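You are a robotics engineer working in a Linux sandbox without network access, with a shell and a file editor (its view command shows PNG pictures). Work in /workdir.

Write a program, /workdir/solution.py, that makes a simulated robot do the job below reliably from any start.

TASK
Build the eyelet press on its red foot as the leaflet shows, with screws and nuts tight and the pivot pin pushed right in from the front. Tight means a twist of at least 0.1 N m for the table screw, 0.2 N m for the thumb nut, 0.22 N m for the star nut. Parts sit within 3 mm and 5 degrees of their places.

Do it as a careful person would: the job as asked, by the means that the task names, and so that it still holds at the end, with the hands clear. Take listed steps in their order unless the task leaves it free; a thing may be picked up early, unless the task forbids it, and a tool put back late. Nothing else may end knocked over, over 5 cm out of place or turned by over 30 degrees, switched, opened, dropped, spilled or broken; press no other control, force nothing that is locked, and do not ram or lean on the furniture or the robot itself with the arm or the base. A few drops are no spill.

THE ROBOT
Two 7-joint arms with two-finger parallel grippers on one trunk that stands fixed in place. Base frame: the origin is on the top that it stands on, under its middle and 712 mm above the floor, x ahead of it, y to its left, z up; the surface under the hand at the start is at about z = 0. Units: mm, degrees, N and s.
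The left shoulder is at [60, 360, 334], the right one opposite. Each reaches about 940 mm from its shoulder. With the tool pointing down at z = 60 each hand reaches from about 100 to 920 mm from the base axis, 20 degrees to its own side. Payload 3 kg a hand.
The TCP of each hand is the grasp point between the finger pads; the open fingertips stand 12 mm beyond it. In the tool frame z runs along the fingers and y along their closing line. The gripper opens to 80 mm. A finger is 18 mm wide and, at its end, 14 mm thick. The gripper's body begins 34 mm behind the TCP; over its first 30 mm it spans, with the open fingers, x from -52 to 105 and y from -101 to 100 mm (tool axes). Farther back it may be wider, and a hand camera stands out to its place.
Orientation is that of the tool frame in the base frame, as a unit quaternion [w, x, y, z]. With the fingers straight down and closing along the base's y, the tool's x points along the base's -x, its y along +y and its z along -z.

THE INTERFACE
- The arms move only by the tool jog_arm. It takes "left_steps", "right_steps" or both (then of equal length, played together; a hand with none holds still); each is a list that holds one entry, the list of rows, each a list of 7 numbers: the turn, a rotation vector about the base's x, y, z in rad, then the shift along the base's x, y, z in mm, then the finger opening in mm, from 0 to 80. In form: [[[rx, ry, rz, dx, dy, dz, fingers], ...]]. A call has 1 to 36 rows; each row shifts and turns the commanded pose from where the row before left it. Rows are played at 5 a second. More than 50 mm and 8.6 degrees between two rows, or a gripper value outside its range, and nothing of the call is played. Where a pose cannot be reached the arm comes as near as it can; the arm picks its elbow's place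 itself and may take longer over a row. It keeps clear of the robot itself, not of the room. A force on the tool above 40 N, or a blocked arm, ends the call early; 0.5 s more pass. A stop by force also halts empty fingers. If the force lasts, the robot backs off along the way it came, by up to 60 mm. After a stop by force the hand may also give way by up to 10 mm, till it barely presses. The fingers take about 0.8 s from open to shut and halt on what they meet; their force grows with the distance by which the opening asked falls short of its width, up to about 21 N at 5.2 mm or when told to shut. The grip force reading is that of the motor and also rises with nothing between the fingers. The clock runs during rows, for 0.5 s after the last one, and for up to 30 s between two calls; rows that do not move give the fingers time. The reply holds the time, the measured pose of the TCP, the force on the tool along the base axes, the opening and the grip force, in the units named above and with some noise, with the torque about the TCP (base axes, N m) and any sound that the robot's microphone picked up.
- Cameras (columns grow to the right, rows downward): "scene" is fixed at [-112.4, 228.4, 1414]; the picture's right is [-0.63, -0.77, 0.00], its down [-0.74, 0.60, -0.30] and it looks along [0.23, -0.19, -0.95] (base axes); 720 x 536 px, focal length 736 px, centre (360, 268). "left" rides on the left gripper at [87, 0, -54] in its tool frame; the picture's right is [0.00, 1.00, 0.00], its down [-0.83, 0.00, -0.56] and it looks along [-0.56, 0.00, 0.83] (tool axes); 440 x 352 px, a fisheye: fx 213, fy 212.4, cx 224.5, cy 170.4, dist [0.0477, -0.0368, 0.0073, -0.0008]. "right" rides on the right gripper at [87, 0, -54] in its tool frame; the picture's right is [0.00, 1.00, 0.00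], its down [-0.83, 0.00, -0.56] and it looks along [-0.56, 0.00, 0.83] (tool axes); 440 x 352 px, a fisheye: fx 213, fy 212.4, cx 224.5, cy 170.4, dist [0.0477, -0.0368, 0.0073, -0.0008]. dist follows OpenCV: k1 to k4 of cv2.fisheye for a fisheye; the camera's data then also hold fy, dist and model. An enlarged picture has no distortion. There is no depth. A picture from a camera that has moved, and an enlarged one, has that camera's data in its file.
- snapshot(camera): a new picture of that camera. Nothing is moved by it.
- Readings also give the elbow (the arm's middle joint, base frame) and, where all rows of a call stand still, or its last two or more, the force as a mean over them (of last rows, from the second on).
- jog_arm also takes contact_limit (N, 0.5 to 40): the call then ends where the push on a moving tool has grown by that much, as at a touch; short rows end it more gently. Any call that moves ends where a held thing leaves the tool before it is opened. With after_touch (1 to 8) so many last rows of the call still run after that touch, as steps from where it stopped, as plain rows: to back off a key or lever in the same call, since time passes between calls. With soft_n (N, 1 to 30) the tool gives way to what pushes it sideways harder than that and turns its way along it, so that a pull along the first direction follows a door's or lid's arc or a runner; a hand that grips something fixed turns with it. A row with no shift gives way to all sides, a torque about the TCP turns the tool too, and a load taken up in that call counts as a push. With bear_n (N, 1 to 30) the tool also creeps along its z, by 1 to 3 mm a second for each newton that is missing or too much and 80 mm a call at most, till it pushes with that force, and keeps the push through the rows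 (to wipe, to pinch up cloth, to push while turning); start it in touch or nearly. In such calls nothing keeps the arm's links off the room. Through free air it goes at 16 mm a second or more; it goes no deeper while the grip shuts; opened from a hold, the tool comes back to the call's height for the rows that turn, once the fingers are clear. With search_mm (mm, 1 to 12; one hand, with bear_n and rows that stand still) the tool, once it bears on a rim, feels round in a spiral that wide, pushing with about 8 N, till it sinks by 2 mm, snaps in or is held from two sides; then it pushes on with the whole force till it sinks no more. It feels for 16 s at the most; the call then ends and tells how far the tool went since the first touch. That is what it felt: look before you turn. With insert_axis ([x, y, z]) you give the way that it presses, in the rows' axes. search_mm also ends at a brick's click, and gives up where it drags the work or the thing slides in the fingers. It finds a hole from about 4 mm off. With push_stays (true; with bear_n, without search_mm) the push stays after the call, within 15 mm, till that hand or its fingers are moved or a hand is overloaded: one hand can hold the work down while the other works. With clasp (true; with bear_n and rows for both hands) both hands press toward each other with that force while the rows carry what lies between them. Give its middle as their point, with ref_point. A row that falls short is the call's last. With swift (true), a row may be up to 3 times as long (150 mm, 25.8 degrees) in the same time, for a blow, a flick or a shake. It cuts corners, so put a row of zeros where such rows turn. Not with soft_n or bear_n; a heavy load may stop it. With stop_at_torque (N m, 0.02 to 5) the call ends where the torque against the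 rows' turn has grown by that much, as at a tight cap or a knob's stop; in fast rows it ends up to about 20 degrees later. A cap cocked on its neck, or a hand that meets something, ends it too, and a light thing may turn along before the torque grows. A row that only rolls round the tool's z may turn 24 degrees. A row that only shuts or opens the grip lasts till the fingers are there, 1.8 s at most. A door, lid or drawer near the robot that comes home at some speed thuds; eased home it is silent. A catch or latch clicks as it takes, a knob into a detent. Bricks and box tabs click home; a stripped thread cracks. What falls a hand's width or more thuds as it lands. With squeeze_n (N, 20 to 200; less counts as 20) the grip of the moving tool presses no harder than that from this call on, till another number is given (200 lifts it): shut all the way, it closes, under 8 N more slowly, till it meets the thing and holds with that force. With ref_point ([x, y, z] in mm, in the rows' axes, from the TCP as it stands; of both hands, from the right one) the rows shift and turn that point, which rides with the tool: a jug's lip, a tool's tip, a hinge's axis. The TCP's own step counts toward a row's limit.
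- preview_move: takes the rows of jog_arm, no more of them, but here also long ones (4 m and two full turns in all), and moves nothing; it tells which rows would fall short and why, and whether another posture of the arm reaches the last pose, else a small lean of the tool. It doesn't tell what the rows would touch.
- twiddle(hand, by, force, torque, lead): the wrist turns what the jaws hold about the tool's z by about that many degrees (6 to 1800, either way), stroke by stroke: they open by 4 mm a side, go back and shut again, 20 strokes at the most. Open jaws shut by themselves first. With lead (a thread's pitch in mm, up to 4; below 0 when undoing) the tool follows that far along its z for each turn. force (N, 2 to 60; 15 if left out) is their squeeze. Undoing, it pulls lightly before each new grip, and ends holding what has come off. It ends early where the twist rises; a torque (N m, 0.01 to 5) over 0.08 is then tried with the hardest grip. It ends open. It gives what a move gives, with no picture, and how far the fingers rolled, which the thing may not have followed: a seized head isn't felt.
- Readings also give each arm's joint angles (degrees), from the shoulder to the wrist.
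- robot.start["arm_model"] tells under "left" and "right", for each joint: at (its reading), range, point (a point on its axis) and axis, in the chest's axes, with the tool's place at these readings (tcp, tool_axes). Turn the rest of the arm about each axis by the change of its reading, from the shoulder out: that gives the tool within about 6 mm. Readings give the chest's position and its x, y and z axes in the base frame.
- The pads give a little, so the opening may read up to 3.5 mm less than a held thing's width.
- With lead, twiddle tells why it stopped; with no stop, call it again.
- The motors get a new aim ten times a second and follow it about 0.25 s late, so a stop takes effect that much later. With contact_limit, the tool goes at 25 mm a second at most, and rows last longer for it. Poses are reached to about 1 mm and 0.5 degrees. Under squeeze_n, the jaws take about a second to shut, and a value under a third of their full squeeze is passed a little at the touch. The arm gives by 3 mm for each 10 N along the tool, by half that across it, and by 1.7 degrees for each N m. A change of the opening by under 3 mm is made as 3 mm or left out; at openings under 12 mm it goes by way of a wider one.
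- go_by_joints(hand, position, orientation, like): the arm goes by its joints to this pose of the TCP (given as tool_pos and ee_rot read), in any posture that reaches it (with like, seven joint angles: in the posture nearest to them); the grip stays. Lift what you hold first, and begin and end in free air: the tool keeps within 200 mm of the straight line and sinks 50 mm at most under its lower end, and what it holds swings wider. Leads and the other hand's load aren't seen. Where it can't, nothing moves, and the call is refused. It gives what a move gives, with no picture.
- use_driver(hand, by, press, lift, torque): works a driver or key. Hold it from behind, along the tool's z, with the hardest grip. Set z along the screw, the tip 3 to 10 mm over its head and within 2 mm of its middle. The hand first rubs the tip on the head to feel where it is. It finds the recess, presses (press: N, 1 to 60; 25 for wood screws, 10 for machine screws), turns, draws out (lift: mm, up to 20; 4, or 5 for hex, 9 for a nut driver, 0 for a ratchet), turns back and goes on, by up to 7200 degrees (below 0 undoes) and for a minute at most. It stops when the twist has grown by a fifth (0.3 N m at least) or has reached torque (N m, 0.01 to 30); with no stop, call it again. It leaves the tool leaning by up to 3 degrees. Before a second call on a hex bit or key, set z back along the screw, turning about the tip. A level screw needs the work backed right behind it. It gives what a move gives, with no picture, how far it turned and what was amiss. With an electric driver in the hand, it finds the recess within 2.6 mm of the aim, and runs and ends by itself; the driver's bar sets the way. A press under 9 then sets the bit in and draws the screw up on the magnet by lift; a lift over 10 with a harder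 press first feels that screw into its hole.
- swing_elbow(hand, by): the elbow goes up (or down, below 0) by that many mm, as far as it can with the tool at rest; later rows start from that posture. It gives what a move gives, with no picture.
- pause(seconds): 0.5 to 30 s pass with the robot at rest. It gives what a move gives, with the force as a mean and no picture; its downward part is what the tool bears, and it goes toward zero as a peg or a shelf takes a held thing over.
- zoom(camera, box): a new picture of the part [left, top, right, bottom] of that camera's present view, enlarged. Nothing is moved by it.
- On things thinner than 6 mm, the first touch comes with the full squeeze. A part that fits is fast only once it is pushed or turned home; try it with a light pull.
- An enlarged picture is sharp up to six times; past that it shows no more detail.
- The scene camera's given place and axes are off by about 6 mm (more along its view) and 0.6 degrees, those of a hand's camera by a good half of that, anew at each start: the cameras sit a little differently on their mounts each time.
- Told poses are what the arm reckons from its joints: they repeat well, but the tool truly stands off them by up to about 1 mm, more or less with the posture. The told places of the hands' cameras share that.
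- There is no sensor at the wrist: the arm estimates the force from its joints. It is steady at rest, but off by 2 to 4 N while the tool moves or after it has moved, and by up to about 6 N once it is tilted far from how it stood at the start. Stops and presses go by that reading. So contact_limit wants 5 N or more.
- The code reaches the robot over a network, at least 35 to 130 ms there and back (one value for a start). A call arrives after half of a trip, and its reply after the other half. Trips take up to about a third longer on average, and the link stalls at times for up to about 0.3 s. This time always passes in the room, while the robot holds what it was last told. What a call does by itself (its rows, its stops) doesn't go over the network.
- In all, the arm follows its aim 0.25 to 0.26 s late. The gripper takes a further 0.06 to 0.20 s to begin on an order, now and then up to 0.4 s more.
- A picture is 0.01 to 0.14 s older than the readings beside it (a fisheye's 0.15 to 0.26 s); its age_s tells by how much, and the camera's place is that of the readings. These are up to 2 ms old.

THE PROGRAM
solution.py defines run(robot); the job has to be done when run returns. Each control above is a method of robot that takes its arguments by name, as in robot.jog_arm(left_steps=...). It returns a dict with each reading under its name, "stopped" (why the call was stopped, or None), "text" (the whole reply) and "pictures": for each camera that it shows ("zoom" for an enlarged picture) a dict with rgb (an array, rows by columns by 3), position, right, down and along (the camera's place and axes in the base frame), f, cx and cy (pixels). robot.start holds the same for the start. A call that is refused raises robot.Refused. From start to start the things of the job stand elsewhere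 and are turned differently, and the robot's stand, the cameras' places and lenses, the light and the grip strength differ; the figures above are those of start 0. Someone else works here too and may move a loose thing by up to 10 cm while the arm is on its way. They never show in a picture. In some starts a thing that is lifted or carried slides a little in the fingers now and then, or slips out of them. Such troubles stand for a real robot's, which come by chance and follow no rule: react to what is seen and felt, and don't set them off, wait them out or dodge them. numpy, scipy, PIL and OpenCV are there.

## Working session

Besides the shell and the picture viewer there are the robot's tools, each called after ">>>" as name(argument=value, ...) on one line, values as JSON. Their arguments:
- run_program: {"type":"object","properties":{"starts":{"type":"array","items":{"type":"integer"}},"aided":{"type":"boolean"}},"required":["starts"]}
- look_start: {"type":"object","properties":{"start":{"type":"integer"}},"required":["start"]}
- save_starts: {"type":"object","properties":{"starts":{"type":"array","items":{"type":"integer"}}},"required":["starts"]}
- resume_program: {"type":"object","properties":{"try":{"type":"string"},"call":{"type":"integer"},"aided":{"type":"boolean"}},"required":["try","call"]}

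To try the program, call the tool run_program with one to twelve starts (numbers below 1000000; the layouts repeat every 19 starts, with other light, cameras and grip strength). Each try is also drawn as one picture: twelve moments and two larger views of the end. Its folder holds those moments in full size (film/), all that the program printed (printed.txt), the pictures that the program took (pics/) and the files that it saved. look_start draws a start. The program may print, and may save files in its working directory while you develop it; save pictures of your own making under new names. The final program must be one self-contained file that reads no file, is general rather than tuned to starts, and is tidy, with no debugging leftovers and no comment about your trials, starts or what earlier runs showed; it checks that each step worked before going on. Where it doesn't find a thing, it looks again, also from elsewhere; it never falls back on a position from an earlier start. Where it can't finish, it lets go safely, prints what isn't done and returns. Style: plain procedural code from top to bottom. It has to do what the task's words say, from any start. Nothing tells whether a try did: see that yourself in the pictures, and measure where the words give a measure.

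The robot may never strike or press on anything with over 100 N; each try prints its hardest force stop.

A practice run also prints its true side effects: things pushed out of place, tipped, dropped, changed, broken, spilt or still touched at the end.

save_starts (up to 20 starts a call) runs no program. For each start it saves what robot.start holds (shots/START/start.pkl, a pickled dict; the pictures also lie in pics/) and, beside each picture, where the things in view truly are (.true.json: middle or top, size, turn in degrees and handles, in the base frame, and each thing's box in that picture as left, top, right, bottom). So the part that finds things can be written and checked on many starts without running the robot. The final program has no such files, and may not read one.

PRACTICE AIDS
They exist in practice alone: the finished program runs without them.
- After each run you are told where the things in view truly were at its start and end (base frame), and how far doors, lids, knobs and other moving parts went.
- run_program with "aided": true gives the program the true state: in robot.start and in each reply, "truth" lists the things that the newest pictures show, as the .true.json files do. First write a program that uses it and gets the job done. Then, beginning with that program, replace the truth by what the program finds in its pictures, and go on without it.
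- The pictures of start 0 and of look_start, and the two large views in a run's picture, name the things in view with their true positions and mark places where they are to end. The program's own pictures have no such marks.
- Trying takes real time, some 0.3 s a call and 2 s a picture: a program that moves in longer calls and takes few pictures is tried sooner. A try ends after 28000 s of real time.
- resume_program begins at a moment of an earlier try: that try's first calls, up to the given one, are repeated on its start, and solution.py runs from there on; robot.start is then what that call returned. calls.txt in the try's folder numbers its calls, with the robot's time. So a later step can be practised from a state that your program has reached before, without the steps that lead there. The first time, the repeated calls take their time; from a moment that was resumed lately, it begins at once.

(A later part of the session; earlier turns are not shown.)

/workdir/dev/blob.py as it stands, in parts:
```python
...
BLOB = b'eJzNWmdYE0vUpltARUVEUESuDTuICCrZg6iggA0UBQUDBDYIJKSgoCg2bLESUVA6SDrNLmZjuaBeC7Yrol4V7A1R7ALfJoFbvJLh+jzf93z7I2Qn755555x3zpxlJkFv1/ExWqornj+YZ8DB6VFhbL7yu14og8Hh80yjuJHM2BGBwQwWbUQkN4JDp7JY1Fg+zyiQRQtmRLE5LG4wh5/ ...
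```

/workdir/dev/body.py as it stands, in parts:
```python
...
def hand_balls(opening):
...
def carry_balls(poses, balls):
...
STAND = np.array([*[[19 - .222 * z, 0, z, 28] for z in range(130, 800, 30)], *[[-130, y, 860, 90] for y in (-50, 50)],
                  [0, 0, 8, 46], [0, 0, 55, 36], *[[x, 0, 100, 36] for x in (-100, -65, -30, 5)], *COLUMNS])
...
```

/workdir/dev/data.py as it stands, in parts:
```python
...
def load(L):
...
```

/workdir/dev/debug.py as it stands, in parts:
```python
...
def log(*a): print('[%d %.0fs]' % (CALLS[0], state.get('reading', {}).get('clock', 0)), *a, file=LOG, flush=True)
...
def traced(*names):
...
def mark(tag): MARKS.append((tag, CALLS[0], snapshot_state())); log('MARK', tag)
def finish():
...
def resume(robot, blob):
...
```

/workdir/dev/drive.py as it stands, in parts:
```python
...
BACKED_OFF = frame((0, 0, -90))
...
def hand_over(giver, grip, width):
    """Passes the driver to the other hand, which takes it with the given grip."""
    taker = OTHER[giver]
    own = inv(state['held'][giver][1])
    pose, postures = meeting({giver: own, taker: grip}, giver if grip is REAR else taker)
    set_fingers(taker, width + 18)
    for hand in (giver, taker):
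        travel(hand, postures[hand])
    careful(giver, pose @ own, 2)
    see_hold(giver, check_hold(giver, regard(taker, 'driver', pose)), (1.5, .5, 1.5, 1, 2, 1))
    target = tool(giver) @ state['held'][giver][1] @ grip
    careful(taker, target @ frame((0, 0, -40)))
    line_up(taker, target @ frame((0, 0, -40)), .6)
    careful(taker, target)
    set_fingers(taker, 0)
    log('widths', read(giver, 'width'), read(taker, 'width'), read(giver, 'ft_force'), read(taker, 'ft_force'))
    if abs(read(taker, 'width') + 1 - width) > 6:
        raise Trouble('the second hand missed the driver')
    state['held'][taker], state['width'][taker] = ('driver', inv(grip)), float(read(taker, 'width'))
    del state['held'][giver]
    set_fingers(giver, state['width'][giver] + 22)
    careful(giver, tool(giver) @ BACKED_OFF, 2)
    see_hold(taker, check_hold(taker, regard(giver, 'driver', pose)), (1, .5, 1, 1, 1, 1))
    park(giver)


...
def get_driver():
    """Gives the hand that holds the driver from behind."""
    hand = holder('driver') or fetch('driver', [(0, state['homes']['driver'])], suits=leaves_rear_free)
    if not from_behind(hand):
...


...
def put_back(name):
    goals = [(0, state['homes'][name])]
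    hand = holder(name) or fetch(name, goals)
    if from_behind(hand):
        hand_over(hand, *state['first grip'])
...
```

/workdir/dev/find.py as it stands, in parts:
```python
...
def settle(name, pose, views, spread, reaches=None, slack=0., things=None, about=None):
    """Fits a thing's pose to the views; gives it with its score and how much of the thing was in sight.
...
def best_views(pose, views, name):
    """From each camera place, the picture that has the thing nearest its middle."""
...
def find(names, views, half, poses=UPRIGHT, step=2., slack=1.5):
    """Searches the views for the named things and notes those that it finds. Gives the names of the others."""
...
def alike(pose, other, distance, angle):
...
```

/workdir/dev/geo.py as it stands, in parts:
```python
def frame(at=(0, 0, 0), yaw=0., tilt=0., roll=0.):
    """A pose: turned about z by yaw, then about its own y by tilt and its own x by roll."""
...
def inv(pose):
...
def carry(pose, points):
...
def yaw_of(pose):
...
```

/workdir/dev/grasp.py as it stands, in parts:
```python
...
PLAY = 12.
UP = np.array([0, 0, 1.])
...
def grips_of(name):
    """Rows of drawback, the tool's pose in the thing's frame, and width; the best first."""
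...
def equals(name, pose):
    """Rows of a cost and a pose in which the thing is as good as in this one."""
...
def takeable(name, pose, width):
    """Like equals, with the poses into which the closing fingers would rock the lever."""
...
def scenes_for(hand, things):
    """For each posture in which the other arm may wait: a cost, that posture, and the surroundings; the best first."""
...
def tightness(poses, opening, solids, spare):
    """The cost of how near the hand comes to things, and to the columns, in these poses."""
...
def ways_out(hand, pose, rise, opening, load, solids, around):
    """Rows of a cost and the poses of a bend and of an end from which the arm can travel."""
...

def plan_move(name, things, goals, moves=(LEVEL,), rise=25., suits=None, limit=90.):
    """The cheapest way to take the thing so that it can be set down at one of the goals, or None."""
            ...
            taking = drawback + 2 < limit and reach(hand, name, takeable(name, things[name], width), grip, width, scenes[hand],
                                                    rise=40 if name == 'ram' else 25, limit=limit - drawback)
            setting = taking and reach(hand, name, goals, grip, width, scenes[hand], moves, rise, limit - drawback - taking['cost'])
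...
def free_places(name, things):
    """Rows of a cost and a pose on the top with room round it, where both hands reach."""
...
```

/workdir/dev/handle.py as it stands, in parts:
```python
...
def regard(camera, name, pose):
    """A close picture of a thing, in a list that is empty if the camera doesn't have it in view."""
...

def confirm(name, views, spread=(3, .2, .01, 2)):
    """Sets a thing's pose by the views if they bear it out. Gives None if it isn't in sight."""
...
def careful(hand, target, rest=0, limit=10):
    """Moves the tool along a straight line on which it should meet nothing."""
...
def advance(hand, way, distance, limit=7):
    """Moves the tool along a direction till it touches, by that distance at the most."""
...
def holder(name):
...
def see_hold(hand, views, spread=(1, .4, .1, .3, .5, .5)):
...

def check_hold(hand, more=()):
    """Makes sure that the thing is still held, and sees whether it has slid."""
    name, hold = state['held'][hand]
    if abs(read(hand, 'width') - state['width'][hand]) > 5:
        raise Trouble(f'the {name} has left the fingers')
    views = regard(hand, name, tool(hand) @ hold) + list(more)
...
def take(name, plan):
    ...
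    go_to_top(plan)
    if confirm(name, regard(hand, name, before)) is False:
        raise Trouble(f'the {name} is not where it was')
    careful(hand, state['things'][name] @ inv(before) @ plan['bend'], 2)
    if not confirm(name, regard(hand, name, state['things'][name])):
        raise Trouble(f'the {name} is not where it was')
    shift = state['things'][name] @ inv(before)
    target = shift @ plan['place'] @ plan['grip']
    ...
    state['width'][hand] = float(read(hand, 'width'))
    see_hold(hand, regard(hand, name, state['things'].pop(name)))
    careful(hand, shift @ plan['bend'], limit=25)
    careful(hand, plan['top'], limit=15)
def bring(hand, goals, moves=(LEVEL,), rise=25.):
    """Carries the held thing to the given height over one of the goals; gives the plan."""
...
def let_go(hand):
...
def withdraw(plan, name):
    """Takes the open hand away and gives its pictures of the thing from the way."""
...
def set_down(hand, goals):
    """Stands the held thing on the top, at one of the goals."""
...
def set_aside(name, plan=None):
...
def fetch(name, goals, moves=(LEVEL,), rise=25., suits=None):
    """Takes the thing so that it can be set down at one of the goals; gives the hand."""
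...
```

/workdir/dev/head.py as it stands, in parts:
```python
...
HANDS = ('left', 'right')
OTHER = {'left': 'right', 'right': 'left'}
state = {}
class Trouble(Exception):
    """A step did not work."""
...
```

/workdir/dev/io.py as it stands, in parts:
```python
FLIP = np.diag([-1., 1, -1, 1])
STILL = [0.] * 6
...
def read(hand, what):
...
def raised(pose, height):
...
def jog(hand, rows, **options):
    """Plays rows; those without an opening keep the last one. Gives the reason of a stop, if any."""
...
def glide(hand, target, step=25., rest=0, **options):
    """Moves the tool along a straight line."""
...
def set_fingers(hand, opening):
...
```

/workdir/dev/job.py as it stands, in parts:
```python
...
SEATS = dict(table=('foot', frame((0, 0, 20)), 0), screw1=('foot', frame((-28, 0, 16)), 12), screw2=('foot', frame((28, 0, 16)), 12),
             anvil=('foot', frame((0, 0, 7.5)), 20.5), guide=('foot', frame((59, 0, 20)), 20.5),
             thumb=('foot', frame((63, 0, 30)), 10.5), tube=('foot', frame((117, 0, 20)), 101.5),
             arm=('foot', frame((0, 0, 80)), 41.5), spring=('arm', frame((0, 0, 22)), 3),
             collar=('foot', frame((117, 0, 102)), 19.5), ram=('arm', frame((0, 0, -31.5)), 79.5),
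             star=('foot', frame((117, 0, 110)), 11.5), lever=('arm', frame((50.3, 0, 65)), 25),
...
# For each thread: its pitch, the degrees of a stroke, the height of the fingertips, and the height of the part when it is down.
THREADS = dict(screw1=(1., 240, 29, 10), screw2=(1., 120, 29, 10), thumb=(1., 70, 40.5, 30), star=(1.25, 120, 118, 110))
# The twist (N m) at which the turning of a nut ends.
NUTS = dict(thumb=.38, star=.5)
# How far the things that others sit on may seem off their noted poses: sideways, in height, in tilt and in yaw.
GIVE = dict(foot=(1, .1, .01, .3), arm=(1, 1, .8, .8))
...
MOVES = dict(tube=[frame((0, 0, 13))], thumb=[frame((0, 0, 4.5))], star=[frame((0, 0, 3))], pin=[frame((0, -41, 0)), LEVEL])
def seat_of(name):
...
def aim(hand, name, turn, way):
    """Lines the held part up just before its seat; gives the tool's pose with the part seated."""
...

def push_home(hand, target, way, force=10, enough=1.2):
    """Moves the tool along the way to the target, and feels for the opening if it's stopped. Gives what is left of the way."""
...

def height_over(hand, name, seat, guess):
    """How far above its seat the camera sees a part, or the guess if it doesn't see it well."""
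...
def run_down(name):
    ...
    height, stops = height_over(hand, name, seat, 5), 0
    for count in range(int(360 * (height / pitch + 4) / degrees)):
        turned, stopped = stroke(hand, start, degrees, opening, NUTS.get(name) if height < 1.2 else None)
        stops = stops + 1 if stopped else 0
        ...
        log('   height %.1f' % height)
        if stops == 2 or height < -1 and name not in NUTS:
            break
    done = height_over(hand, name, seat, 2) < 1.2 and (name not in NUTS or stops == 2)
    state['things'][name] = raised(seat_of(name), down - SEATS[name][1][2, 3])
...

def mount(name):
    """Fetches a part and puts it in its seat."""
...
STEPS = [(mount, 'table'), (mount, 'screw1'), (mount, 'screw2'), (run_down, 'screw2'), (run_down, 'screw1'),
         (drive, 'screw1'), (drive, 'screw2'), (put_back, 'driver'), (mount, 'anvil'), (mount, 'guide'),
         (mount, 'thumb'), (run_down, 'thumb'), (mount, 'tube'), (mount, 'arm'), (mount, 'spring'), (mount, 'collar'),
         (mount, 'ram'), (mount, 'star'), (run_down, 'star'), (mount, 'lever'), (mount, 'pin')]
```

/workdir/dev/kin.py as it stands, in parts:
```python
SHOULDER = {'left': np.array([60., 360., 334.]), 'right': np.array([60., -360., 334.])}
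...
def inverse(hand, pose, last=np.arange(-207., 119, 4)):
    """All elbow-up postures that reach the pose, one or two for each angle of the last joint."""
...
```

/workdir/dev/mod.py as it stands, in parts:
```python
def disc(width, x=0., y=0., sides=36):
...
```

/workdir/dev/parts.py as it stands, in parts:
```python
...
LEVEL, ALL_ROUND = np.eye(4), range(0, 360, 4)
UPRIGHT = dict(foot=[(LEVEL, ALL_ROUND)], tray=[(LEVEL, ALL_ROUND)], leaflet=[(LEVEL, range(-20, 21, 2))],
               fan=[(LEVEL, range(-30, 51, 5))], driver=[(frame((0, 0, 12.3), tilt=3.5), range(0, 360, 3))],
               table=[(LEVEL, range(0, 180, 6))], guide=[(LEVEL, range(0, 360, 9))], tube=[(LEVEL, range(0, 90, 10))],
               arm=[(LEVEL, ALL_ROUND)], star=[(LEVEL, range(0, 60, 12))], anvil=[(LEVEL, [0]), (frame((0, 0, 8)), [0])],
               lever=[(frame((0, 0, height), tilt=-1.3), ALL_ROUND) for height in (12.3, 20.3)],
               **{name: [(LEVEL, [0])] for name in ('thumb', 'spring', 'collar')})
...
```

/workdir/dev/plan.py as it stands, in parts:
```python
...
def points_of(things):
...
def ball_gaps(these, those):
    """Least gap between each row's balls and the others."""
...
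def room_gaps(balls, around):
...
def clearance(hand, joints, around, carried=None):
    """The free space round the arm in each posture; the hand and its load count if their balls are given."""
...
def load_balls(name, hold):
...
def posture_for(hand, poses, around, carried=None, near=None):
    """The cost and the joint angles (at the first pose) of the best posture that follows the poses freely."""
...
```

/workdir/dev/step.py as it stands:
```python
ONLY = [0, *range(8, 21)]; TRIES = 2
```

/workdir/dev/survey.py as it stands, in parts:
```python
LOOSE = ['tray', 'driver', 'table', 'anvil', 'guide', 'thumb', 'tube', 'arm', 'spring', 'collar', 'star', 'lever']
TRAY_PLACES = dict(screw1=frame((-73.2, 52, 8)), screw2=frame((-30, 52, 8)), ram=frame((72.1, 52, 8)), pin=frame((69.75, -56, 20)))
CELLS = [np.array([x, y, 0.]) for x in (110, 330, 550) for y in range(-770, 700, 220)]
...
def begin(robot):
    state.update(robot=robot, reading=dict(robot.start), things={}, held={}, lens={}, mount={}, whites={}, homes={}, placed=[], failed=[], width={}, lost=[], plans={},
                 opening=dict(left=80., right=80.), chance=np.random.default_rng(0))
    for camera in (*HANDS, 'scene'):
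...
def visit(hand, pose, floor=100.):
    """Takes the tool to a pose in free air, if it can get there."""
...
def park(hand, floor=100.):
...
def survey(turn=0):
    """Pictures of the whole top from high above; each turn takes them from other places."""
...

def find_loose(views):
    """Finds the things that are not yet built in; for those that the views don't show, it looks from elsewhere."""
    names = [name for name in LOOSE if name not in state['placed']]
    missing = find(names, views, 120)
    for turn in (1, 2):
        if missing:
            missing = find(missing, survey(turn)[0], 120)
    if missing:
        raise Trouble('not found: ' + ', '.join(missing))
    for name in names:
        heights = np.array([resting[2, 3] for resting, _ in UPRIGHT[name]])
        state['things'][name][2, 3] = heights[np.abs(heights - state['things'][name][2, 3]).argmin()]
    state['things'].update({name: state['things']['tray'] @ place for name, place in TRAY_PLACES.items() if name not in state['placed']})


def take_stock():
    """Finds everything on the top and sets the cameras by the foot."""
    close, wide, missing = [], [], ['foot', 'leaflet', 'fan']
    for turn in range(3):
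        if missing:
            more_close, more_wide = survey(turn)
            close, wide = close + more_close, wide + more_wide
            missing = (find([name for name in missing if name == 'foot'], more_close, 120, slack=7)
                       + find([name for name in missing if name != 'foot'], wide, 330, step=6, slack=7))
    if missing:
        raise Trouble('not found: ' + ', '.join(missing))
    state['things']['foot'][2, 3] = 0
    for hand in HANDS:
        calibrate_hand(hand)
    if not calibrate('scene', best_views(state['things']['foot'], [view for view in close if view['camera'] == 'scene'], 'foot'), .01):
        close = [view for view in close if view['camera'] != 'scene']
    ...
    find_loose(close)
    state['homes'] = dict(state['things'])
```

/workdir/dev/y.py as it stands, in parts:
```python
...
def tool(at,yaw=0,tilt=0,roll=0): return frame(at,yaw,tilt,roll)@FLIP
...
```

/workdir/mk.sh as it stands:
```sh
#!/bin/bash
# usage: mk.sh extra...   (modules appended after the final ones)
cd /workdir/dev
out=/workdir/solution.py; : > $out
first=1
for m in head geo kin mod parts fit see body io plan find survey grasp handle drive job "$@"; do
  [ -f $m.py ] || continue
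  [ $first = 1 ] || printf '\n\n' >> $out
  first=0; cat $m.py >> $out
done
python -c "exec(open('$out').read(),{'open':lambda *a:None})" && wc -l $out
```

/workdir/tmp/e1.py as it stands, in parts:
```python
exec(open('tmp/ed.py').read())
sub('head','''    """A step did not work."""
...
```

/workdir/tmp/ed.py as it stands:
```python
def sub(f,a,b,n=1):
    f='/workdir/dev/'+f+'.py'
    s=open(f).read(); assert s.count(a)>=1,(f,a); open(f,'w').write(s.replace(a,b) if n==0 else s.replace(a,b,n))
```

```bash
cd /workdir; cat > tmp/e2.py <<'E'
exec(open('tmp/ed.py').read())
# ---- survey
s=open('dev/survey.py').read()
a=s.index('def find_loose');b=s.index('def take_stock')
s=s[:a]+'''def find_loose(views):
    """Finds the things whose places aren't known; for those that the views don't show, it looks from elsewhere."""
    things = state['things']
    names = [name for name in LOOSE if name not in things]
    missing = find(names, views, 120)
    for turn in (1, 2):
        if missing:
            missing = find(missing, survey(turn)[0], 120)
    if missing:
        raise Trouble('not found: ' + ', '.join(missing))
    for name in names:
        if name not in LYING:
            on_tray = name != 'tray' and (np.abs(carry(inv(things['tray']), things[name][:3, 3])[:2]) < [99, 74]).all()
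            things[name][2, 3] = 8 * on_tray
    things.update({name: things['tray'] @ place for name, place in TRAY_PLACES.items()
                   if name not in things or name not in state['origins']})


def refresh():
    """Looks over the whole top again, and searches for the things that are not where they were noted."""
    views, things = survey()[0], state['things']
    for name in LOOSE:
        if name in things and name not in state['placed']:
            _, score, sight = settle(name, things[name], best_views(things[name], views, name), (1, .1, .01, 1), slack=1.5)
            if sight > .5 and score < .3:
                del things[name]
    find_loose(views)


'''+s[b:]
s=s.replace("""    state['homes'] = dict(state['things'])
""","")
s=s.replace("""    state.update(robot=robot, reading=dict(robot.start), things={}, held={}, lens={}, mount={}, whites={}, homes={}, placed=[], failed=[], width={}, lost=[], plans={},
                 opening=dict(left=80., right=80.), chance=np.random.default_rng(0))""","""    state.update(robot=robot, reading=dict(robot.start), lens={}, mount={}, whites={}, things={}, placed=[], homes={},
                 origins={}, held={}, width={}, opening=dict(left=80., right=80.), plans={}, tried=None, failed=[],
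                 chance=np.random.default_rng(0))""")
s=s.replace("TRAY_PLACES = dict(","# These lie on their sides, at a height and a slope that have to be seen.\nLYING = ('lever', 'driver')\nTRAY_PLACES = dict(")
open('dev/survey.py','w').write(s)

# ---- handle
sub('handle','''    if confirm(name, regard(hand, name, before)) is False:
        raise Trouble(f'the {name} is not where it was')
    careful(hand, state['things'][name] @ inv(before) @ plan['bend'], 2)
    if not confirm(name, regard(hand, name, state['things'][name])):
        raise Trouble(f'the {name} is not where it was')
''','''    views = regard(hand, name, before)
    there = confirm(name, views) is not False
    if there:
        careful(hand, state['things'][name] @ inv(before) @ plan['bend'], 2)
        close = regard(hand, name, state['things'][name])
        there = confirm(name, close)
    if not there:
        del state['things'][name]
        raise Trouble(f'the {name} is not where it was')
    if name in LYING:
        confirm(name, views + close, (1.5, 2, 1, 1))
''')
sub('handle','''    see_hold(hand, regard(hand, name, state['things'].pop(name)))
''','''    state['origins'][name] = state['things'].pop(name)
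    state['homes'].setdefault(name, state['origins'][name])
    see_hold(hand, regard(hand, name, state['origins'][name]))
''')
sub('handle',"""    if abs(read(hand, 'width') - state['width'][hand]) > 5:
        raise Trouble(f'the {name} has left the fingers')""","""    if slipped_out(hand):
        raise Trouble(f'the {name} has left the fingers')""")
sub('handle','''def check_hold(''','''def slipped_out(hand):
    return hand in state['held'] and abs(read(hand, 'width') - state['width'][hand]) > 5


def check_hold(''')
sub('grasp',"rise=40 if name == 'ram' else 25, limit","rise=lift_for(name, things), limit")
sub('grasp','''def plan_move(''','''def lift_for(name, things):
    """How far a thing has to go straight up before it is free of what it stands in."""
    if name in SEATS and SEATS[name][0] in state['placed'] + ['foot']:
        offset = (things[name] - seat_of(name))[:3, 3]
        if np.linalg.norm(offset[:2]) < 10:
            return max(25, SEATS[name][2] + 6 - offset[2])
    return 40 if name == 'ram' else 25


def plan_move(''')

# ---- drive
sub('drive',"fetch('driver', [(0, state['homes']['driver'])], suits","fetch('driver', equals('driver', state['things']['driver']), suits")
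sub('drive','''    careful(taker, target)
    set_fingers(taker, 0)
    log('widths', read(giver, 'width'), read(taker, 'width'), read(giver, 'ft_force'), read(taker, 'ft_force'))
    if abs(read(taker, 'width') + 1 - width) > 6:
        raise Trouble('the second hand missed the driver')
''','''    if not glide(taker, target, 5, contact_limit=10):
        set_fingers(taker, 0)
    if abs(read(taker, 'width') + 1 - width) > 6:
        set_fingers(taker, width + 18)
        careful(taker, target @ BACKED_OFF)
        raise Trouble('the second hand missed the driver')
''')
sub('drive','''    goals = [(0, state['homes'][name])]
    hand = holder(name) or fetch(name, goals)
''','''    """Lays the driver where it was taken from, or beside that place."""
    others = cKDTree(points_of({other: pose for other, pose in state['things'].items() if other != name}))
    places = [(np.hypot(*shift) / 2, frame((*shift, 0)) @ state['homes'][name]) for shift in [(0, 0), *disc(50, sides=8)]]
    goals = [(cost, place) for cost, place in places if not cost or others.query(points_of({name: place}))[0].min() > 3]
    if name in state['things'] and alike(state['things'][name], state['homes'][name], 30, 15):
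        return
    hand = holder(name) or fetch(name, goals)
''')

# ---- job
s=open('dev/job.py').read()
a=s.index('# The twist (N m) at which');b=s.index('# How far the things that')
s=s[:a]+'''# For each nut: the twist (N m) that ends a stroke, and the degrees for which the fingers then slip on round it.
NUTS = dict(thumb=(.26, 35), star=(.5, 0))
# Parts that are let go this far above their seats.
RELEASE = dict(tube=16, thumb=6, star=7.8)
# How far before their seats parts may meet further rims.
RIMS = dict(screw1=[4], screw2=[4], tube=[81.7], arm=[21.7], ram=[53.5], pin=[29.2, 16.6])
'''+s[b:]
a=s.index('def push_home');b=s.index('def height_over')
s=s[:a]+'''def push_home(hand, name, target, way):
    """Moves the part along the way till the tool is at the target; on a rim it feels for the opening. Tells if it got there."""
    def left():
        return (target - tool(hand))[:3, 3] @ way
    release = RELEASE.get(name, 0)
    for _ in range(4):
        advance(hand, way, left() - release + (0 if name == 'tube' else 3))
        if left() < release + 2:
            return True
        if any(abs(left() - rim) < 2.5 for rim in [SEATS[name][2], *RIMS.get(name, [])]):
            jog(hand, [STILL] * 5, bear_n=10, search_mm=4, insert_axis=way.tolist())
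        else:
            advance(hand, way, min(left() - release, 12), 15, soft_n=3)
        log('   pushed, left %.1f' % left())
    return left() < release + 2


def stroke(hand, start, degrees, opening, torque=None, beyond=0):
    """Grips, turns (slowly, if up to a torque), opens and goes back. Gives the degrees turned and whether it was stopped."""
    count = int(np.ceil(degrees / (5 if torque else 20)))
    jog(hand, [[*STILL, 0]])
    stopped = jog(hand, [[0, 0, -np.radians(degrees) / count, 0, 0, 0]] * count + [STILL] * 2,
                  **(dict(stop_at_torque=torque) if torque else {}))
    if stopped and beyond:
        jog(hand, [[0, 0, -np.radians(beyond) / 7, 0, 0, 0]] * 7 + [STILL] * 2)
    turned = (yaw_of(start @ FLIP) - yaw_of(tool(hand) @ FLIP) + 60) % 360 - 60
    log('   stroke %.0f %.2f' % (turned, read(hand, 'ft_torque')[2]), read(hand, 'width'), bool(stopped))
    jog(hand, [[*STILL, opening], STILL, STILL])
    count = int(np.ceil(max(turned, 1) / 20))
    jog(hand, [[0, 0, np.radians(turned) / count, 0, 0, 0]] * count + [STILL])
    glide(hand, start, contact_limit=10)
    return turned, bool(stopped)


'''+s[b:]
s=s.replace("opening, NUTS.get(name) if height < 1.2 else None)","opening, *(NUTS.get(name, ()) if height < 1.2 else ()))")
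s=s.replace("if stops == 2 or","if stops == 3 or").replace("or stops == 2)","or stops == 3)")
s=s.replace("int(360 * (height / pitch + 4) / degrees)","int(360 * (height / pitch + 4) / degrees) + 4")
s=s.replace("thumb=(1., 70, 40.5, 30)","thumb=(1., 70, 40.5, 30)")
a=s.index('def mount');b=s.index('STEPS = ')
s=s[:a]+'''def rests_at(name):
    """The pose of a part that has just been put in."""
    return raised(seat_of(name), RELEASE[name] if name in NUTS else 0)


def check_seat(name, place, views):
    """Notes the part as built in if the views show it in its place."""
    pose, score, sight = settle(name, place, views, (1.5, 2, 2, 2))
    if sight > .2 and (score < (.12 if name == 'spring' else .25) or not alike(pose, place, 6, 6)):
        state['things'][name] = settle(name, place, views, (4, 6, 4, 4))[0]
        raise Trouble(f'the {name} is not in its seat')
    state['things'][name] = place
    state['placed'].append(name)


def mount(name):
    """Fetches a part and puts it in its seat."""
    for _, place in equals(name, rests_at(name)):
        if name in state['things'] and alike(state['things'][name], place, 2.5, 9):
            return check_seat(name, place, close_views(name, place))
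    entry, moves = SEATS[name][2], MOVES.get(name, [LEVEL])
    way = seat_of(name)[:3, 1] if name == 'pin' else -UP
    rise, goals = 25 if name == 'pin' else max(25, entry + 6) - moves[0][2, 3], equals(name, seat_of(name))
    hand = holder(name) or fetch(name, goals, moves, rise, upright if name in NUTS else None)
    mark('held ' + name)
    plan = bring(hand, goals, moves, rise)
    careful(hand, frame(-way * (entry + 5)) @ plan['place'] @ inv(state['held'][hand][1]), 2)
    turn = inv(seat_of(name)) @ plan['place']
    target = aim(hand, name, turn, way)
    if not push_home(hand, name, target, way) or slipped_out(hand):
        glide(hand, frame(-way * (entry + 5 + (tool(hand) - target)[:3, 3] @ way)) @ tool(hand), 5, contact_limit=25)
        raise Trouble(f'the {name} did not go home')
    if name == 'pin':
        advance(hand, way, 5, 16)
    log('left', (target - tool(hand))[:3, 3] @ way)
    let_go(hand)
    state['things'][name] = rests_at(name) @ turn
    check_seat(name, state['things'][name], withdraw(plan, name))


def clear_ground(name):
    """Moves the parts away that would be hard to take once this one is built in."""
    later = list(SEATS)[list(SEATS).index(name) + 1:]
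    for other in later:
        future = {**state['things'], name: seat_of(name)}
        if other in UPRIGHT and cKDTree(points_of({name: future[name]})[:, :2]).query(future[other][:2, 3])[0] < 150:
            if not plan_move(other, future, free_places(other, future), limit=36):
                set_aside(other)


def back_off(hand):
    """Takes the hand back into free air the way it came; a thing that has slipped out is looked for under it."""
    plan, lost = state['plans'].pop(hand, None), slipped_out(hand) and state['held'].pop(hand)
    if plan:
        if tool(hand)[2, 3] < plan['bend'][2, 3]:
            glide(hand, raised(tool(hand), (plan['bend'] - tool(hand))[2, 3]), 5, contact_limit=20)
        glide(hand, frame((plan['top'] - tool(hand))[:3, 3]) @ tool(hand), 5, 2, contact_limit=20)
    if lost:
        name, state['tried'] = lost[0], None
        set_fingers(hand, 60)
        places = [state['origins'][name], *([rests_at(name)] if name in SEATS else [])]
        state['things'][name] = min(places, key=lambda place: np.linalg.norm((place - tool(hand))[:2, 3]))
        if not confirm(name, regard(hand, name, state['things'][name]), (4, .2, .01, 5)):
            del state['things'][name]


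def recover(trouble, attempt):
    """After a step that went wrong: hands clear, a thing that is still held put down if need be, and a new look round."""
    for hand in HANDS:
        back_off(hand)
    if isinstance(trouble, Blocked) and state['tried']:
        state['failed'].append(state['tried'])
    state['tried'] = None
    for hand, (name, _) in list(state['held'].items()):
        if attempt % 2 == 0 and name in UPRIGHT:
            put_back(name) if name == 'driver' else set_down(hand, free_places(name, state['things']))
    if not state['held']:
        refresh()


def persist(action, name):
    """Does a step; where it goes wrong, it is tried again."""
    trouble = None
    for attempt in range(6):
        try:
            if trouble:
                recover(trouble, attempt)
            return action(name)
        except (Trouble, state['robot'].Refused) as caught:
            trouble = caught
            print(f'{name}: {trouble}')
            log('TROUBLE', action.__name__, name, trouble)
            mark('trouble')
    raise Trouble(f'gave up on the {name}')


'''+s[b:]
s=s.replace("(mount, 'tube'), (mount, 'arm'), (mount, 'spring')","(mount, 'tube'), (clear_ground, 'arm'), (mount, 'arm'), (mount, 'spring')")
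open('dev/job.py','w').write(s)

sub('handle','''def confirm(''','''def close_views(name, pose):
    """Pictures of a place from two sides, taken by a free hand from as near as it gets."""
    views = []
    for hand in sorted(HANDS, key=lambda hand: np.linalg.norm(SHOULDER[hand] - pose[:3, 3])):
        for height, yaw in product((130, 220), (0, 120, 240)):
            if len(views) < 2 and hand not in state['held']:
                park(OTHER[hand])
                if visit(hand, frame(pose[:3, 3] + height * UP, yaw) @ FLIP):
                    views += regard(hand, name, pose)
    return views


def confirm(''')
E
python tmp/e2.py; cat > dev/t2.py <<'E'
traced('plan_move', 'take', 'bring', 'aim', 'push_home', 'set_down', 'make_room', 'hand_over', 'refresh')
def run(robot):
    try:
        if 'BLOB' in globals(): resume(robot, BLOB)
        else: begin(robot); take_stock(); mark('stock')
        state.setdefault('step', 0); state['step'] = globals().get('STEP', state['step'])
        for index, (action, name) in enumerate(STEPS):
            if index < state['step'] or index not in globals().get('ONLY', range(99)): continue
            try: persist(action, name)
            except Trouble as e:
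                print(e)
                if state['held'] or name not in ('star', 'anvil', 'collar', 'guide'): raise
                if name == 'star': ONLY.remove(19)
            state['step'] = index + 1; mark(action.__name__ + ' ' + name)
        for hand in HANDS: park(hand)
        print('DONE')
    except Exception: log(traceback.format_exc()); print('FAILED', traceback.format_exc()[-100:])
    finish()
E
echo "ONLY = list(range(22))" > dev/step.py; ./mk.sh debug step t2; cat tmp/pt_a.txt tmp/pt_b.txt
```

```text
1941 /workdir/solution.py
0 131s thumb r0:60~ col30 <aside l-15:14~ at 187 -267> | star NONE <aside l45:77~ col17 at 186 -352> | pin r0:41
1 128s table r45:27~ col35 <aside r45:29~ col35 at 182 279> | tube NONE <aside NONE at 544 240> | collar r-15:18~ col35 <aside r-15:20~ col35 at 261 365>
2 138s table l-15:43~ <aside r0:44~ col32 at 32 171> | star NONE <aside l-15:13~ at 101 -214>
3 170s thumb r0:38~ <aside l-15:12 at 161 -224> | star NONE <aside l-30:30~ at 170 -286> | lever NONE <aside l15:36 at 411 -169> | pin r0:33~
10 124s guide NONE <aside r-15:21~ at 85 208> | star l0:13~ col36 <aside l-15:13~ at 203 -278>
11 159s guide r0:26~ <aside r0:8 at 201 175>
12 152s guide r0:29~ <aside r0:7 at 281 237> | star NONE <aside NONE at 176 -354> | pin r0:45
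13 108s star r0:80~ col26 <aside l-15:19~ at 214 -381> | pin r0:41
```

```bash
cd /workdir; cat > tmp/e3.py <<'E'
exec(open('tmp/ed.py').read())
s=open('dev/job.py').read()
a=s.index('def check_seat');b=s.index('def mount')
s=s[:a]+'''def seen_at(name, place, views):
    pose, score, sight = settle(name, place, views, (1.5, 2, 2, 2))
    return sight > .1 and score > (.15 if name == 'spring' else .25) and alike(pose, place, 6, 6)


def check_seat(name, views):
    """Notes the part as built in if these views, or closer ones, show it in its place."""
    place = state['things'][name]
    if not (views and seen_at(name, place, views)):
        views = close_views(name, place)
        if not seen_at(name, place, views):
            if not confirm(name, views, (4, 6, 4, 4)):
                del state['things'][name]
            raise Trouble(f'the {name} is not in its seat')
    state['placed'].append(name)


'''+s[b:]
s=s.replace("""            return check_seat(name, place, close_views(name, place))""","""            state['things'][name] = place
            return check_seat(name, [])""")
s=s.replace("check_seat(name, state['things'][name], withdraw(plan, name))","check_seat(name, withdraw(plan, name))")
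open('dev/job.py','w').write(s)
E
python tmp/e3.py; cat tmp/why.py tmp/top.py; sleep 500; cat tmp/pt_a.txt tmp/pt_b.txt
```

```text
exec(open('dev/offl.py').read())
LAY=pickle.load(open('tmp/layouts.pkl','rb'))
def colgap(T,op):
    local=(COLUMNS[:,:3]-T[:3,3])@T[:3,:3];local[:,1]=abs(local[:,1])
    return min((np.linalg.norm(np.maximum(np.maximum(lo-local,local-hi),0),axis=1)-COLUMNS[:,3]).min() for lo,hi in hand_boxes(op))
TILTS.update({60:20,-60:24})
for arg in sys.argv[1:]:
    L,name=arg.split(':');L=int(L)
    state.clear();state.update(things=dict(LAY[L]),held={},reading={h+'_joint angles':[-45,-30,0,115,0,95,0] for h in HANDS},failed=[]);th=state['things']
    for n,(base,seat,entry) in SEATS.items():
        if n==name or name=='driver' and n=='anvil': break
        th[n]=th[base]@seat
    others={k:v for k,v in th.items() if k!=name};P=points_of(others);solids=np.r_[np.c_[P,np.zeros(len(P))],STAND];rows=[]
    for dr,grip,w in grips_of(name):
        for c,pl in takeable(name,th[name],w):
            T=pl@grip;g=hand_gap(T,w+PLAY,solids);cg=colgap(T,w+PLAY)
            if g<0 or cg<18: continue
            r=[]
            for h in HANDS:
                q=inverse(h,T)
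                if not len(q): r.append('--');continue
                best=None
                for _,_,ar in scenes_for(h,others):
                    cl=clearance(h,q,ar);aw=awkwardness(h,q);i=np.argmin(aw+np.where(cl>10,0,100-cl))
                    if best is None or cl[i]>best[0]: best=(cl[i],aw[i],joint_room(q)[i])
                r.append('cl%.0f aw%.0f jr%.0f'%best)
            if r!=['--','--']: rows.append((min(g,8)+min(cg,36)/2-dr/10,'tilt %.0f yaw %.0f x%.0f gap %.0f col %.0f  L %s  R %s'%(np.degrees(np.arcsin(grip[2,0])),yaw_of(T@FLIP),grip[0,3],g,cg,*r)))
    print(arg,len(rows),pp(th[name]));[print('   ',r[1]) for r in sorted(rows,reverse=True)[:7]]
exec(open('dev/offl.py').read())
LAY=pickle.load(open('tmp/layouts.pkl','rb'));ims=[]
for L in map(int,sys.argv[1:]):
    k=.62;im=np.full((int(800*k),int(1300*k),3),255,np.uint8);px=lambda p:(int((650-p[1])*k),int((720-p[0])*k))
    for b in STAND: cv2.circle(im,px(b),int(b[3]*k),(200,200,200),1)
    for n,T in LAY[L].items():
        P=carry(T,model_of(n)['skin'])
        for p in P[np.argsort(P[:,2])]:
            cv2.circle(im,px(p),0,(255,190,150) if p[2]>110 else (0,0,220) if p[2]>35 else (60,60,60),-1)
    for n,T in LAY[L].items():
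        if n not in TRAY_PLACES: cv2.putText(im,n,px(T[:3,3]+[14,-16,0]),0,.4,(0,130,0),1)
    cv2.line(im,px((695,650)),px((695,-650)),0);cv2.putText(im,str(L),(5,40),0,.8,0,2);ims.append(im)
while len(ims)%2: ims.append(ims[0]*0)
cv2.imwrite('tmp/a.png',np.vstack([np.hstack(ims[i:i+2]) for i in range(0,len(ims),2)]))
0 131s thumb r0:60~ col30 <aside l-15:14~ at 187 -267> | star NONE <aside l45:77~ col17 at 186 -352> | pin r0:41
1 128s table r45:27~ col35 <aside r45:29~ col35 at 182 279> | tube NONE <aside NONE at 544 240> | collar r-15:18~ col35 <aside r-15:20~ col35 at 261 365>
2 138s table l-15:43~ <aside r0:44~ col32 at 32 171> | star NONE <aside l-15:13~ at 101 -214>
3 170s thumb r0:38~ <aside l-15:12 at 161 -224> | star NONE <aside l-30:30~ at 170 -286> | lever NONE <aside l15:36 at 411 -169> | pin r0:33~
4 173s guide r-15:84~ col14 <aside r0:20~ col37 at 178 242> | tube r30:18~ col37 <aside r30:20~ col37 at 84 202> | spring l15:29~ <aside l15:28~ at 265 425>
5 176s collar r-30:40~ <aside r-30:32~ at 160 268> | star l0:18~ col34 <aside l-15:18~ at 224 -362> | lever NONE <aside NONE at 404 -82>
6 93s collar r-15:17~ col37 <aside r0:8~ at 261 303> | star r0:75~ col28 <aside l-15:18~ at 105 -210>
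7 101s table NONE <aside NONE at 306 123> | guide r-15:31~ <aside r15:21~ at 462 155> | thumb NONE <aside l-30:21~ at 109 -228> | star r0:70~ col30 <aside l-15:19~ at 218 -350> | pin r0:41~
10 124s guide NONE <aside r-15:21~ at 85 208> | star l0:13~ col36 <aside l-15:13~ at 203 -278>
11 159s guide r0:26~ <aside r0:8 at 201 175>
12 152s guide r0:29~ <aside r0:7 at 281 237> | star NONE <aside NONE at 176 -354> | pin r0:45
13 108s star r0:80~ col26 <aside l-15:19~ at 214 -381> | pin r0:41
14 144s table NONE <aside NONE at 297 180> | guide NONE <aside r30:64~ col21 at 112 223> | collar r-30:47~ col36 <aside r-30:47~ col36 at 187 334> | star r0:65~ col28 <aside l-15:15~ at 122 -215>
15 105s table r45:28 <aside r30:34 at 303 131> | collar r-15:34~ col29 <aside r-30:28~ at 121 234>
16 94s guide NONE <aside NONE at 224 393> | collar NONE <aside NONE at 83 468>
17 106s driver NONE | guide NONE <aside r15:22 at 504 -76> | thumb r0:43~ <aside r30:15 at 316 -424> | arm l15:28~ <aside r0:6 at 399 -20> | collar r45:68~ <aside l45:65~ at 81 -5> | star NONE <aside r45:47~ col29 at 160 -457> | pin r15:55
18 106s guide NONE <aside r-15:16~ at 182 252> | star r0:70~ col29 <aside l-15:12~ at 159 -238> | lever NONE <aside l45:44 at 405 -201> | pin r0:37~
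```

```bash
cd /workdir; export OMP_NUM_THREADS=1; python tmp/top.py 1 14 16 17; tail -2 tmp/pt_a.txt; python tmp/why.py 16:guide 16:collar 1:tube 17:driver 12:star
```

```text
7 101s table NONE <aside NONE at 306 123> | guide r-15:31~ <aside r15:21~ at 462 155> | thumb NONE <aside l-30:21~ at 109 -228> | star r0:70~ col30 <aside l-15:19~ at 218 -350> | pin r0:41~
8 84s guide NONE <aside r-30:40~ col36 at 84 234> | star NONE <aside l-30:55~ col26 at 114 -251>
16:guide 22 (224.0 393.0 0.0 | -141.0 0.0 0.0)
    tilt 0 yaw -141 x0 gap 15 col 37  L cl23 aw4 jr9  R cl-26 aw7 jr20
    tilt 0 yaw -141 x-8 gap 15 col 44  L cl31 aw4 jr10  R cl-24 aw11 jr15
    tilt -15 yaw -141 x0 gap 15 col 52  L cl19 aw2 jr18  R --
    tilt -15 yaw -141 x-8 gap 15 col 58  L cl12 aw2 jr16  R --
    tilt 30 yaw 39 x-8 gap 15 col 39  L cl4 aw10 jr5  R --
    tilt 45 yaw 39 x0 gap 11 col 56  L cl-29 aw4 jr11  R --
    tilt 45 yaw 39 x-8 gap 11 col 63  L cl-35 aw3 jr12  R --
16:collar 1 (83.0 468.0 0.0 | -74.0 0.0 0.0)
    tilt -30 yaw -104 x0 gap 4 col 19  L cl40 aw6 jr8  R --
1:tube 36 (544.0 240.0 0.0 | -148.0 0.0 0.0)
    tilt 15 yaw 122 x0 gap 9 col 331  L cl11 aw8 jr5  R cl17 aw2 jr28
    tilt -15 yaw -58 x0 gap 12 col 331  L cl11 aw8 jr5  R cl3 aw11 jr2
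    tilt 30 yaw 32 x0 gap 15 col 356  L cl-6 aw2 jr57  R --
    tilt -30 yaw -58 x0 gap 15 col 313  L cl-29 aw0 jr38  R --
    tilt -30 yaw -148 x0 gap 15 col 356  L cl-6 aw2 jr38  R --
    tilt 45 yaw 32 x0 gap 15 col 364  L cl-48 aw0 jr62  R --
    tilt -45 yaw -148 x0 gap 15 col 364  L cl-48 aw0 jr50  R --
17:driver 12 (197.6 -301.3 13.0 | -83.4 2.0 0.0)
    tilt 30 yaw 97 x-65 gap 15 col 36  L cl40 aw0 jr25  R cl40 aw6 jr7
    tilt -30 yaw -83 x-65 gap 11 col 36  L cl40 aw0 jr32  R cl40 aw6 jr7
    tilt 45 yaw 97 x-65 gap 13 col 45  L cl15 aw3 jr13  R cl40 aw5 jr9
    tilt 15 yaw 97 x-65 gap 15 col 26  L cl40 aw0 jr22  R cl40 aw1 jr17
    tilt -15 yaw -83 x-65 gap 15 col 26  L cl40 aw0 jr41  R cl40 aw1 jr17
    tilt 45 yaw 97 x-42 gap 9 col 24  L cl16 aw2 jr15  R cl29 aw7 jr7
    tilt -45 yaw -83 x-65 gap 0 col 45  L cl15 aw3 jr13  R cl40 aw5 jr9
12:star 2 (176.0 -354.0 0.0 | -103.0 0.0 0.0)
    tilt -30 yaw -163 x0 gap 1 col 19  L cl40 aw0 jr42  R cl40 aw7 jr7
    tilt -30 yaw 167 x0 gap 1 col 18  L cl40 aw0 jr32  R cl40 aw7 jr7
```

View /workdir/tmp/a.png

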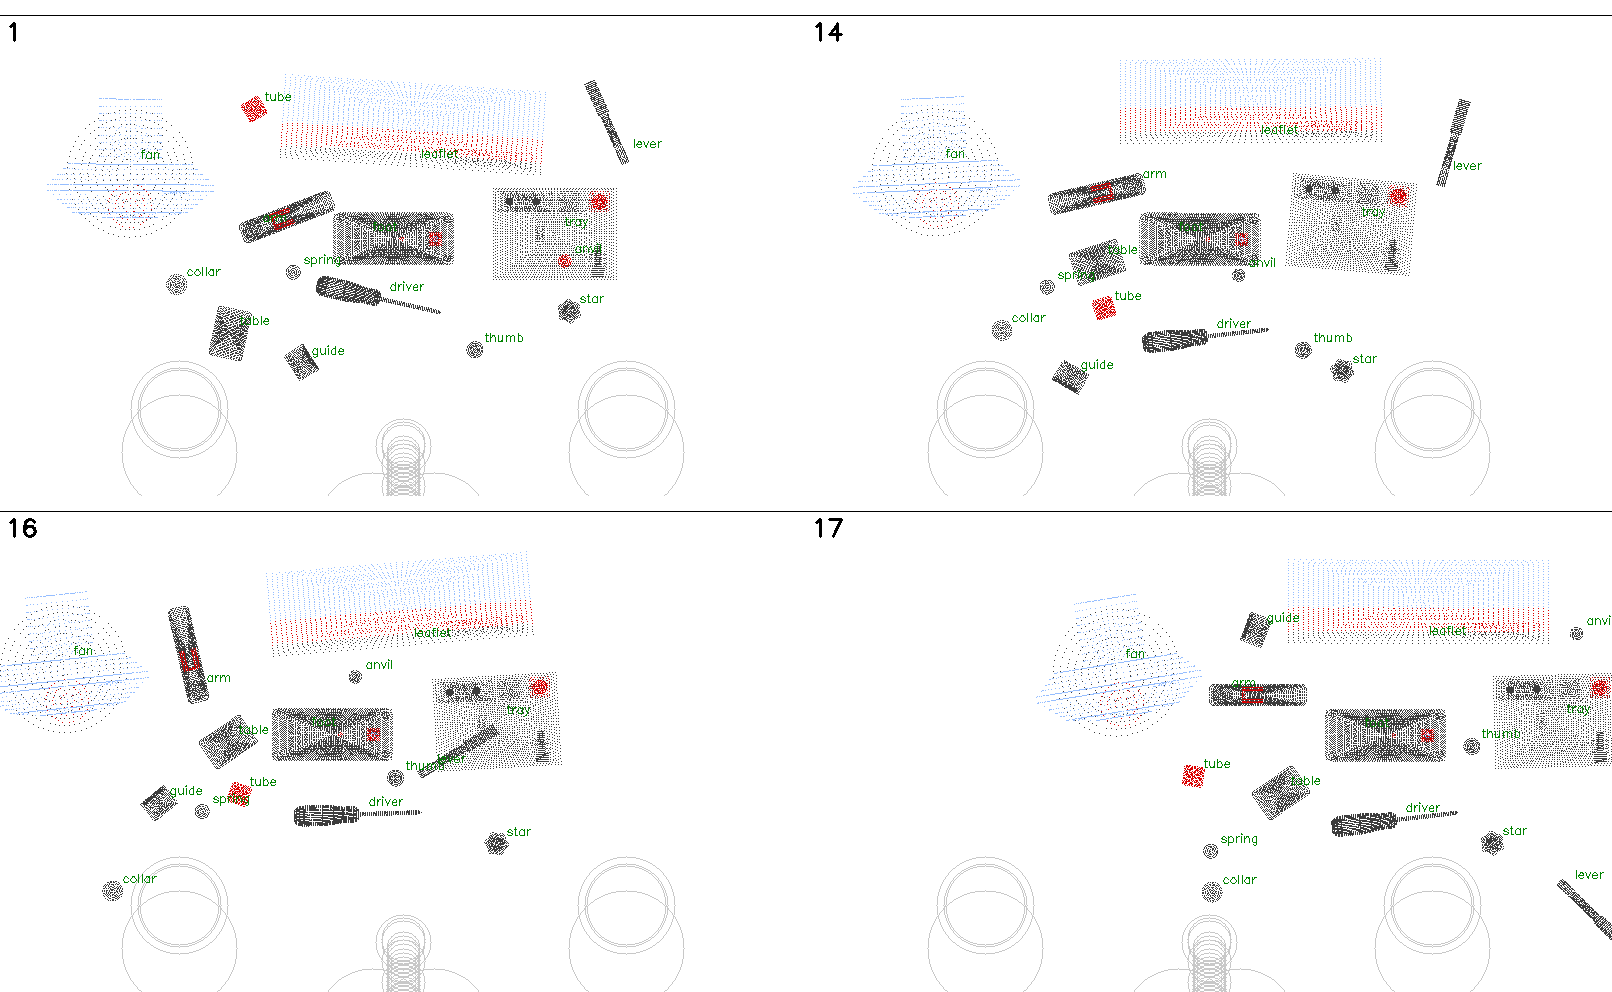

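```bash
cd /workdir; export OMP_NUM_THREADS=1; tail -1 tmp/pt_a.txt; cat > tmp/why2.py <<'E'
exec(open('dev/offl.py').read())
LAY=pickle.load(open('tmp/layouts.pkl','rb'))
def setup(L,name):
    state.clear();state.update(things=dict(LAY[L]),held={},placed=[],reading={h+'_joint angles':[-45,-30,0,115,0,95,0] for h in HANDS},failed=[]);th=state['things']
    for n,(base,seat,entry) in SEATS.items():
        if n==name or name=='driver' and n=='anvil': break
        th[n]=th[base]@seat;state['placed'].append(n)
    return th
if __name__=='__main__':
  for arg in sys.argv[1:]:
    L,name,hand,tilt,yaw=arg.split(':');th=setup(int(L),name)
    others={k:v for k,v in th.items() if k!=name};P=points_of(others);solids=np.r_[np.c_[P,np.zeros(len(P))],STAND]
    for dr,grip,w in grips_of(name):
        for c,pl in takeable(name,th[name],w):
            T=pl@grip
            if abs(np.degrees(np.arcsin(grip[2,0]))-float(tilt))<1 and abs(yaw_of(T@FLIP)-float(yaw))<2:
                for more,wait,ar in scenes_for(hand,others)[:1]:
                    print(arg,'x',grip[0,3],'wait',wait[0],'at',posture_for(hand,[T],ar),'tight',[tightness([raised(T,z)],w+PLAY,solids,0) for z in (0,10,25)])
                    for z in (25,60,100,140,200):
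                        q=inverse(hand,raised(T,z));b=carry_balls(raised(T,z)[None],hand_balls(w+PLAY))
                        print('  z',z,len(q),'clear',len(q) and clearance(hand,q,ar).max().round(),'hand room',room_gaps(b,dict(ar,floor=100.)).round(),'others',ball_gaps(b,ar['others']).round())
                    for d,bend,top in ways_out(hand,T,25,w+PLAY,load_balls(name,inv(grip)),solids,ar):
                        q=inverse(hand,top);print('   way',round(d,1),(top-bend)[:3,3].round(),len(q),len(q) and clearance(hand,q,ar).max().round(),posture_for(hand,[top,frame((top-bend)[:3,3]/2)@bend,bend,T],ar)[0])
E
python tmp/why2.py 1:tube:right:15:122 16:guide:left:0:-141 16:guide:left:-15:-141
```

```text
8 84s guide NONE <aside r-30:40~ col36 at 84 234> | star NONE <aside l-30:55~ col26 at 114 -251>
1:tube:right:15:122 x 0.0 wait -45.0 at (np.float64(8.387140060883455), array([ 35.83,  76.13,  43.4 ,  46.17, -57.61,  79.08, -51.  ])) tight [np.float64(0.38063631512258805), np.float64(3.8126575493719495), inf]
  z 25 15 clear 25.0 hand room [-32.] others [269.]
  z 60 15 clear 31.0 hand room [-19.] others [256.]
  z 100 15 clear 40.0 hand room [-18.] others [244.]
  z 140 18 clear 40.0 hand room [0.] others [236.]
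  z 200 12 clear 40.0 hand room [55.] others [232.]
   way inf [  0.   0. 160.] 14 40.0 27.855781524166755
   way inf [-33.  53. 232.] 0 0 inf
   way inf [-155.    0.  233.] 28 40.0 inf
16:guide:left:0:-141 x 0.0 wait -45.0 at (np.float64(6.352224070835869), array([  7.72,  18.35,  -4.65, 164.61, 153.27,   3.25,  69.  ])) tight [np.float64(0.04302984199430426), 0.0, 0.0]
  z 25 36 clear 24.0 hand room [-78.] others [19.]
  z 60 52 clear 7.0 hand room [-44.] others [21.]
  z 100 50 clear -9.0 hand room [-4.] others [20.]
  z 140 24 clear 1.0 hand room [36.] others [23.]
  z 200 0 clear 0 hand room [62.] others [21.]
   way 1.2 [  0.   0. 240.] 0 0 inf
   way 3.7 [  0.  78. 116.] 19 17.0 inf
   way 3.7 [ 55. -55. 116.] 16 29.0 inf
   way 4.2 [  0.   0. 240.] 0 0 inf
   way 4.4 [  0. 260. 104.] 25 40.0 inf
   way 4.4 [ 184. -184.  104.] 49 40.0 inf
   way 31.3 [-184.  184.  104.] 23 24.0 inf
16:guide:left:0:-141 x -8.0 wait -45.0 at (np.float64(4.981434468772304), array([  3.15,  18.69,  -2.77, 163.19, 154.51,   2.06,  65.  ])) tight [0.0, 0.0, 0.0]
  z 25 38 clear 31.0 hand room [-78.] others [25.]
  z 60 58 clear 15.0 hand room [-44.] others [27.]
  z 100 54 clear -8.0 hand room [-4.] others [27.]
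  z 140 24 clear 9.0 hand room [36.] others [29.]
  z 200 0 clear 0 hand room [55.] others [27.]
   way 1.2 [  0.   0. 240.] 0 0 inf
   way 3.7 [  0.  78. 116.] 20 12.0 inf
   way 3.7 [ 55. -55. 116.] 20 34.0 inf
   way 4.2 [  0.   0. 240.] 0 0 inf
   way 4.4 [  0. 260. 104.] 26 40.0 inf
   way 4.4 [ 184. -184.  104.] 52 40.0 inf
   way 19.4 [-184.  184.  104.] 19 26.0 inf
16:guide:left:-15:-141 x 0.0 wait -45.0 at (np.float64(3.405956017100996), array([-50.42,  30.86,  43.39, 159.08, 129.35, -17.15,  81.  ])) tight [0.0, 0.0, 0.0]
  z 25 48 clear 40.0 hand room [-76.] others [33.]
  z 60 38 clear 34.0 hand room [-41.] others [37.]
  z 100 12 clear 4.0 hand room [-1.] others [35.]
  z 140 0 clear 0 hand room [39.] others [35.]
  z 200 0 clear 0 hand room [49.] others [37.]
   way 1.0 [  0.   0. 200.] 2 -23.0 inf
   way 3.6 [ 24.  20. 116.] 0 0 inf
   way 3.7 [  0.  78. 116.] 0 0 inf
   way 3.7 [ 55. -55. 116.] 8 11.0 inf
   way 4.4 [  0. 260. 104.] 32 40.0 inf
   way 4.4 [ 184. -184.  104.] 51 40.0 inf
   way 8.2 [-184.  184.  104.] 0 0 inf
16:guide:left:-15:-141 x -8.0 wait -45.0 at (np.float64(4.220308834290629), array([-49.17,  30.9 ,  40.14, 156.52, 135.13, -17.64,  73.  ])) tight [0.0, 0.0, 0.0]
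  z 25 44 clear 40.0 hand room [-76.] others [40.]
  z 60 34 clear 26.0 hand room [-41.] others [44.]
  z 100 10 clear -9.0 hand room [-1.] others [42.]
  z 140 0 clear 0 hand room [39.] others [42.]
  z 200 0 clear 0 hand room [41.] others [44.]
   way 0.9 [  0.   0. 180.] 0 0 inf
   way 3.6 [ 24.  20. 116.] 0 0 inf
   way 3.7 [  0.  78. 116.] 2 14.0 inf
   way 3.7 [ 55. -55. 116.] 12 19.0 inf
   way 4.4 [  0. 260. 104.] 32 40.0 inf
   way 4.4 [-184.  184.  104.] 2 12.0 inf
   way 4.4 [ 184. -184.  104.] 51 40.0 inf
   way 16.2 [  -0. -155.  233.] 23 26.0 inf
```

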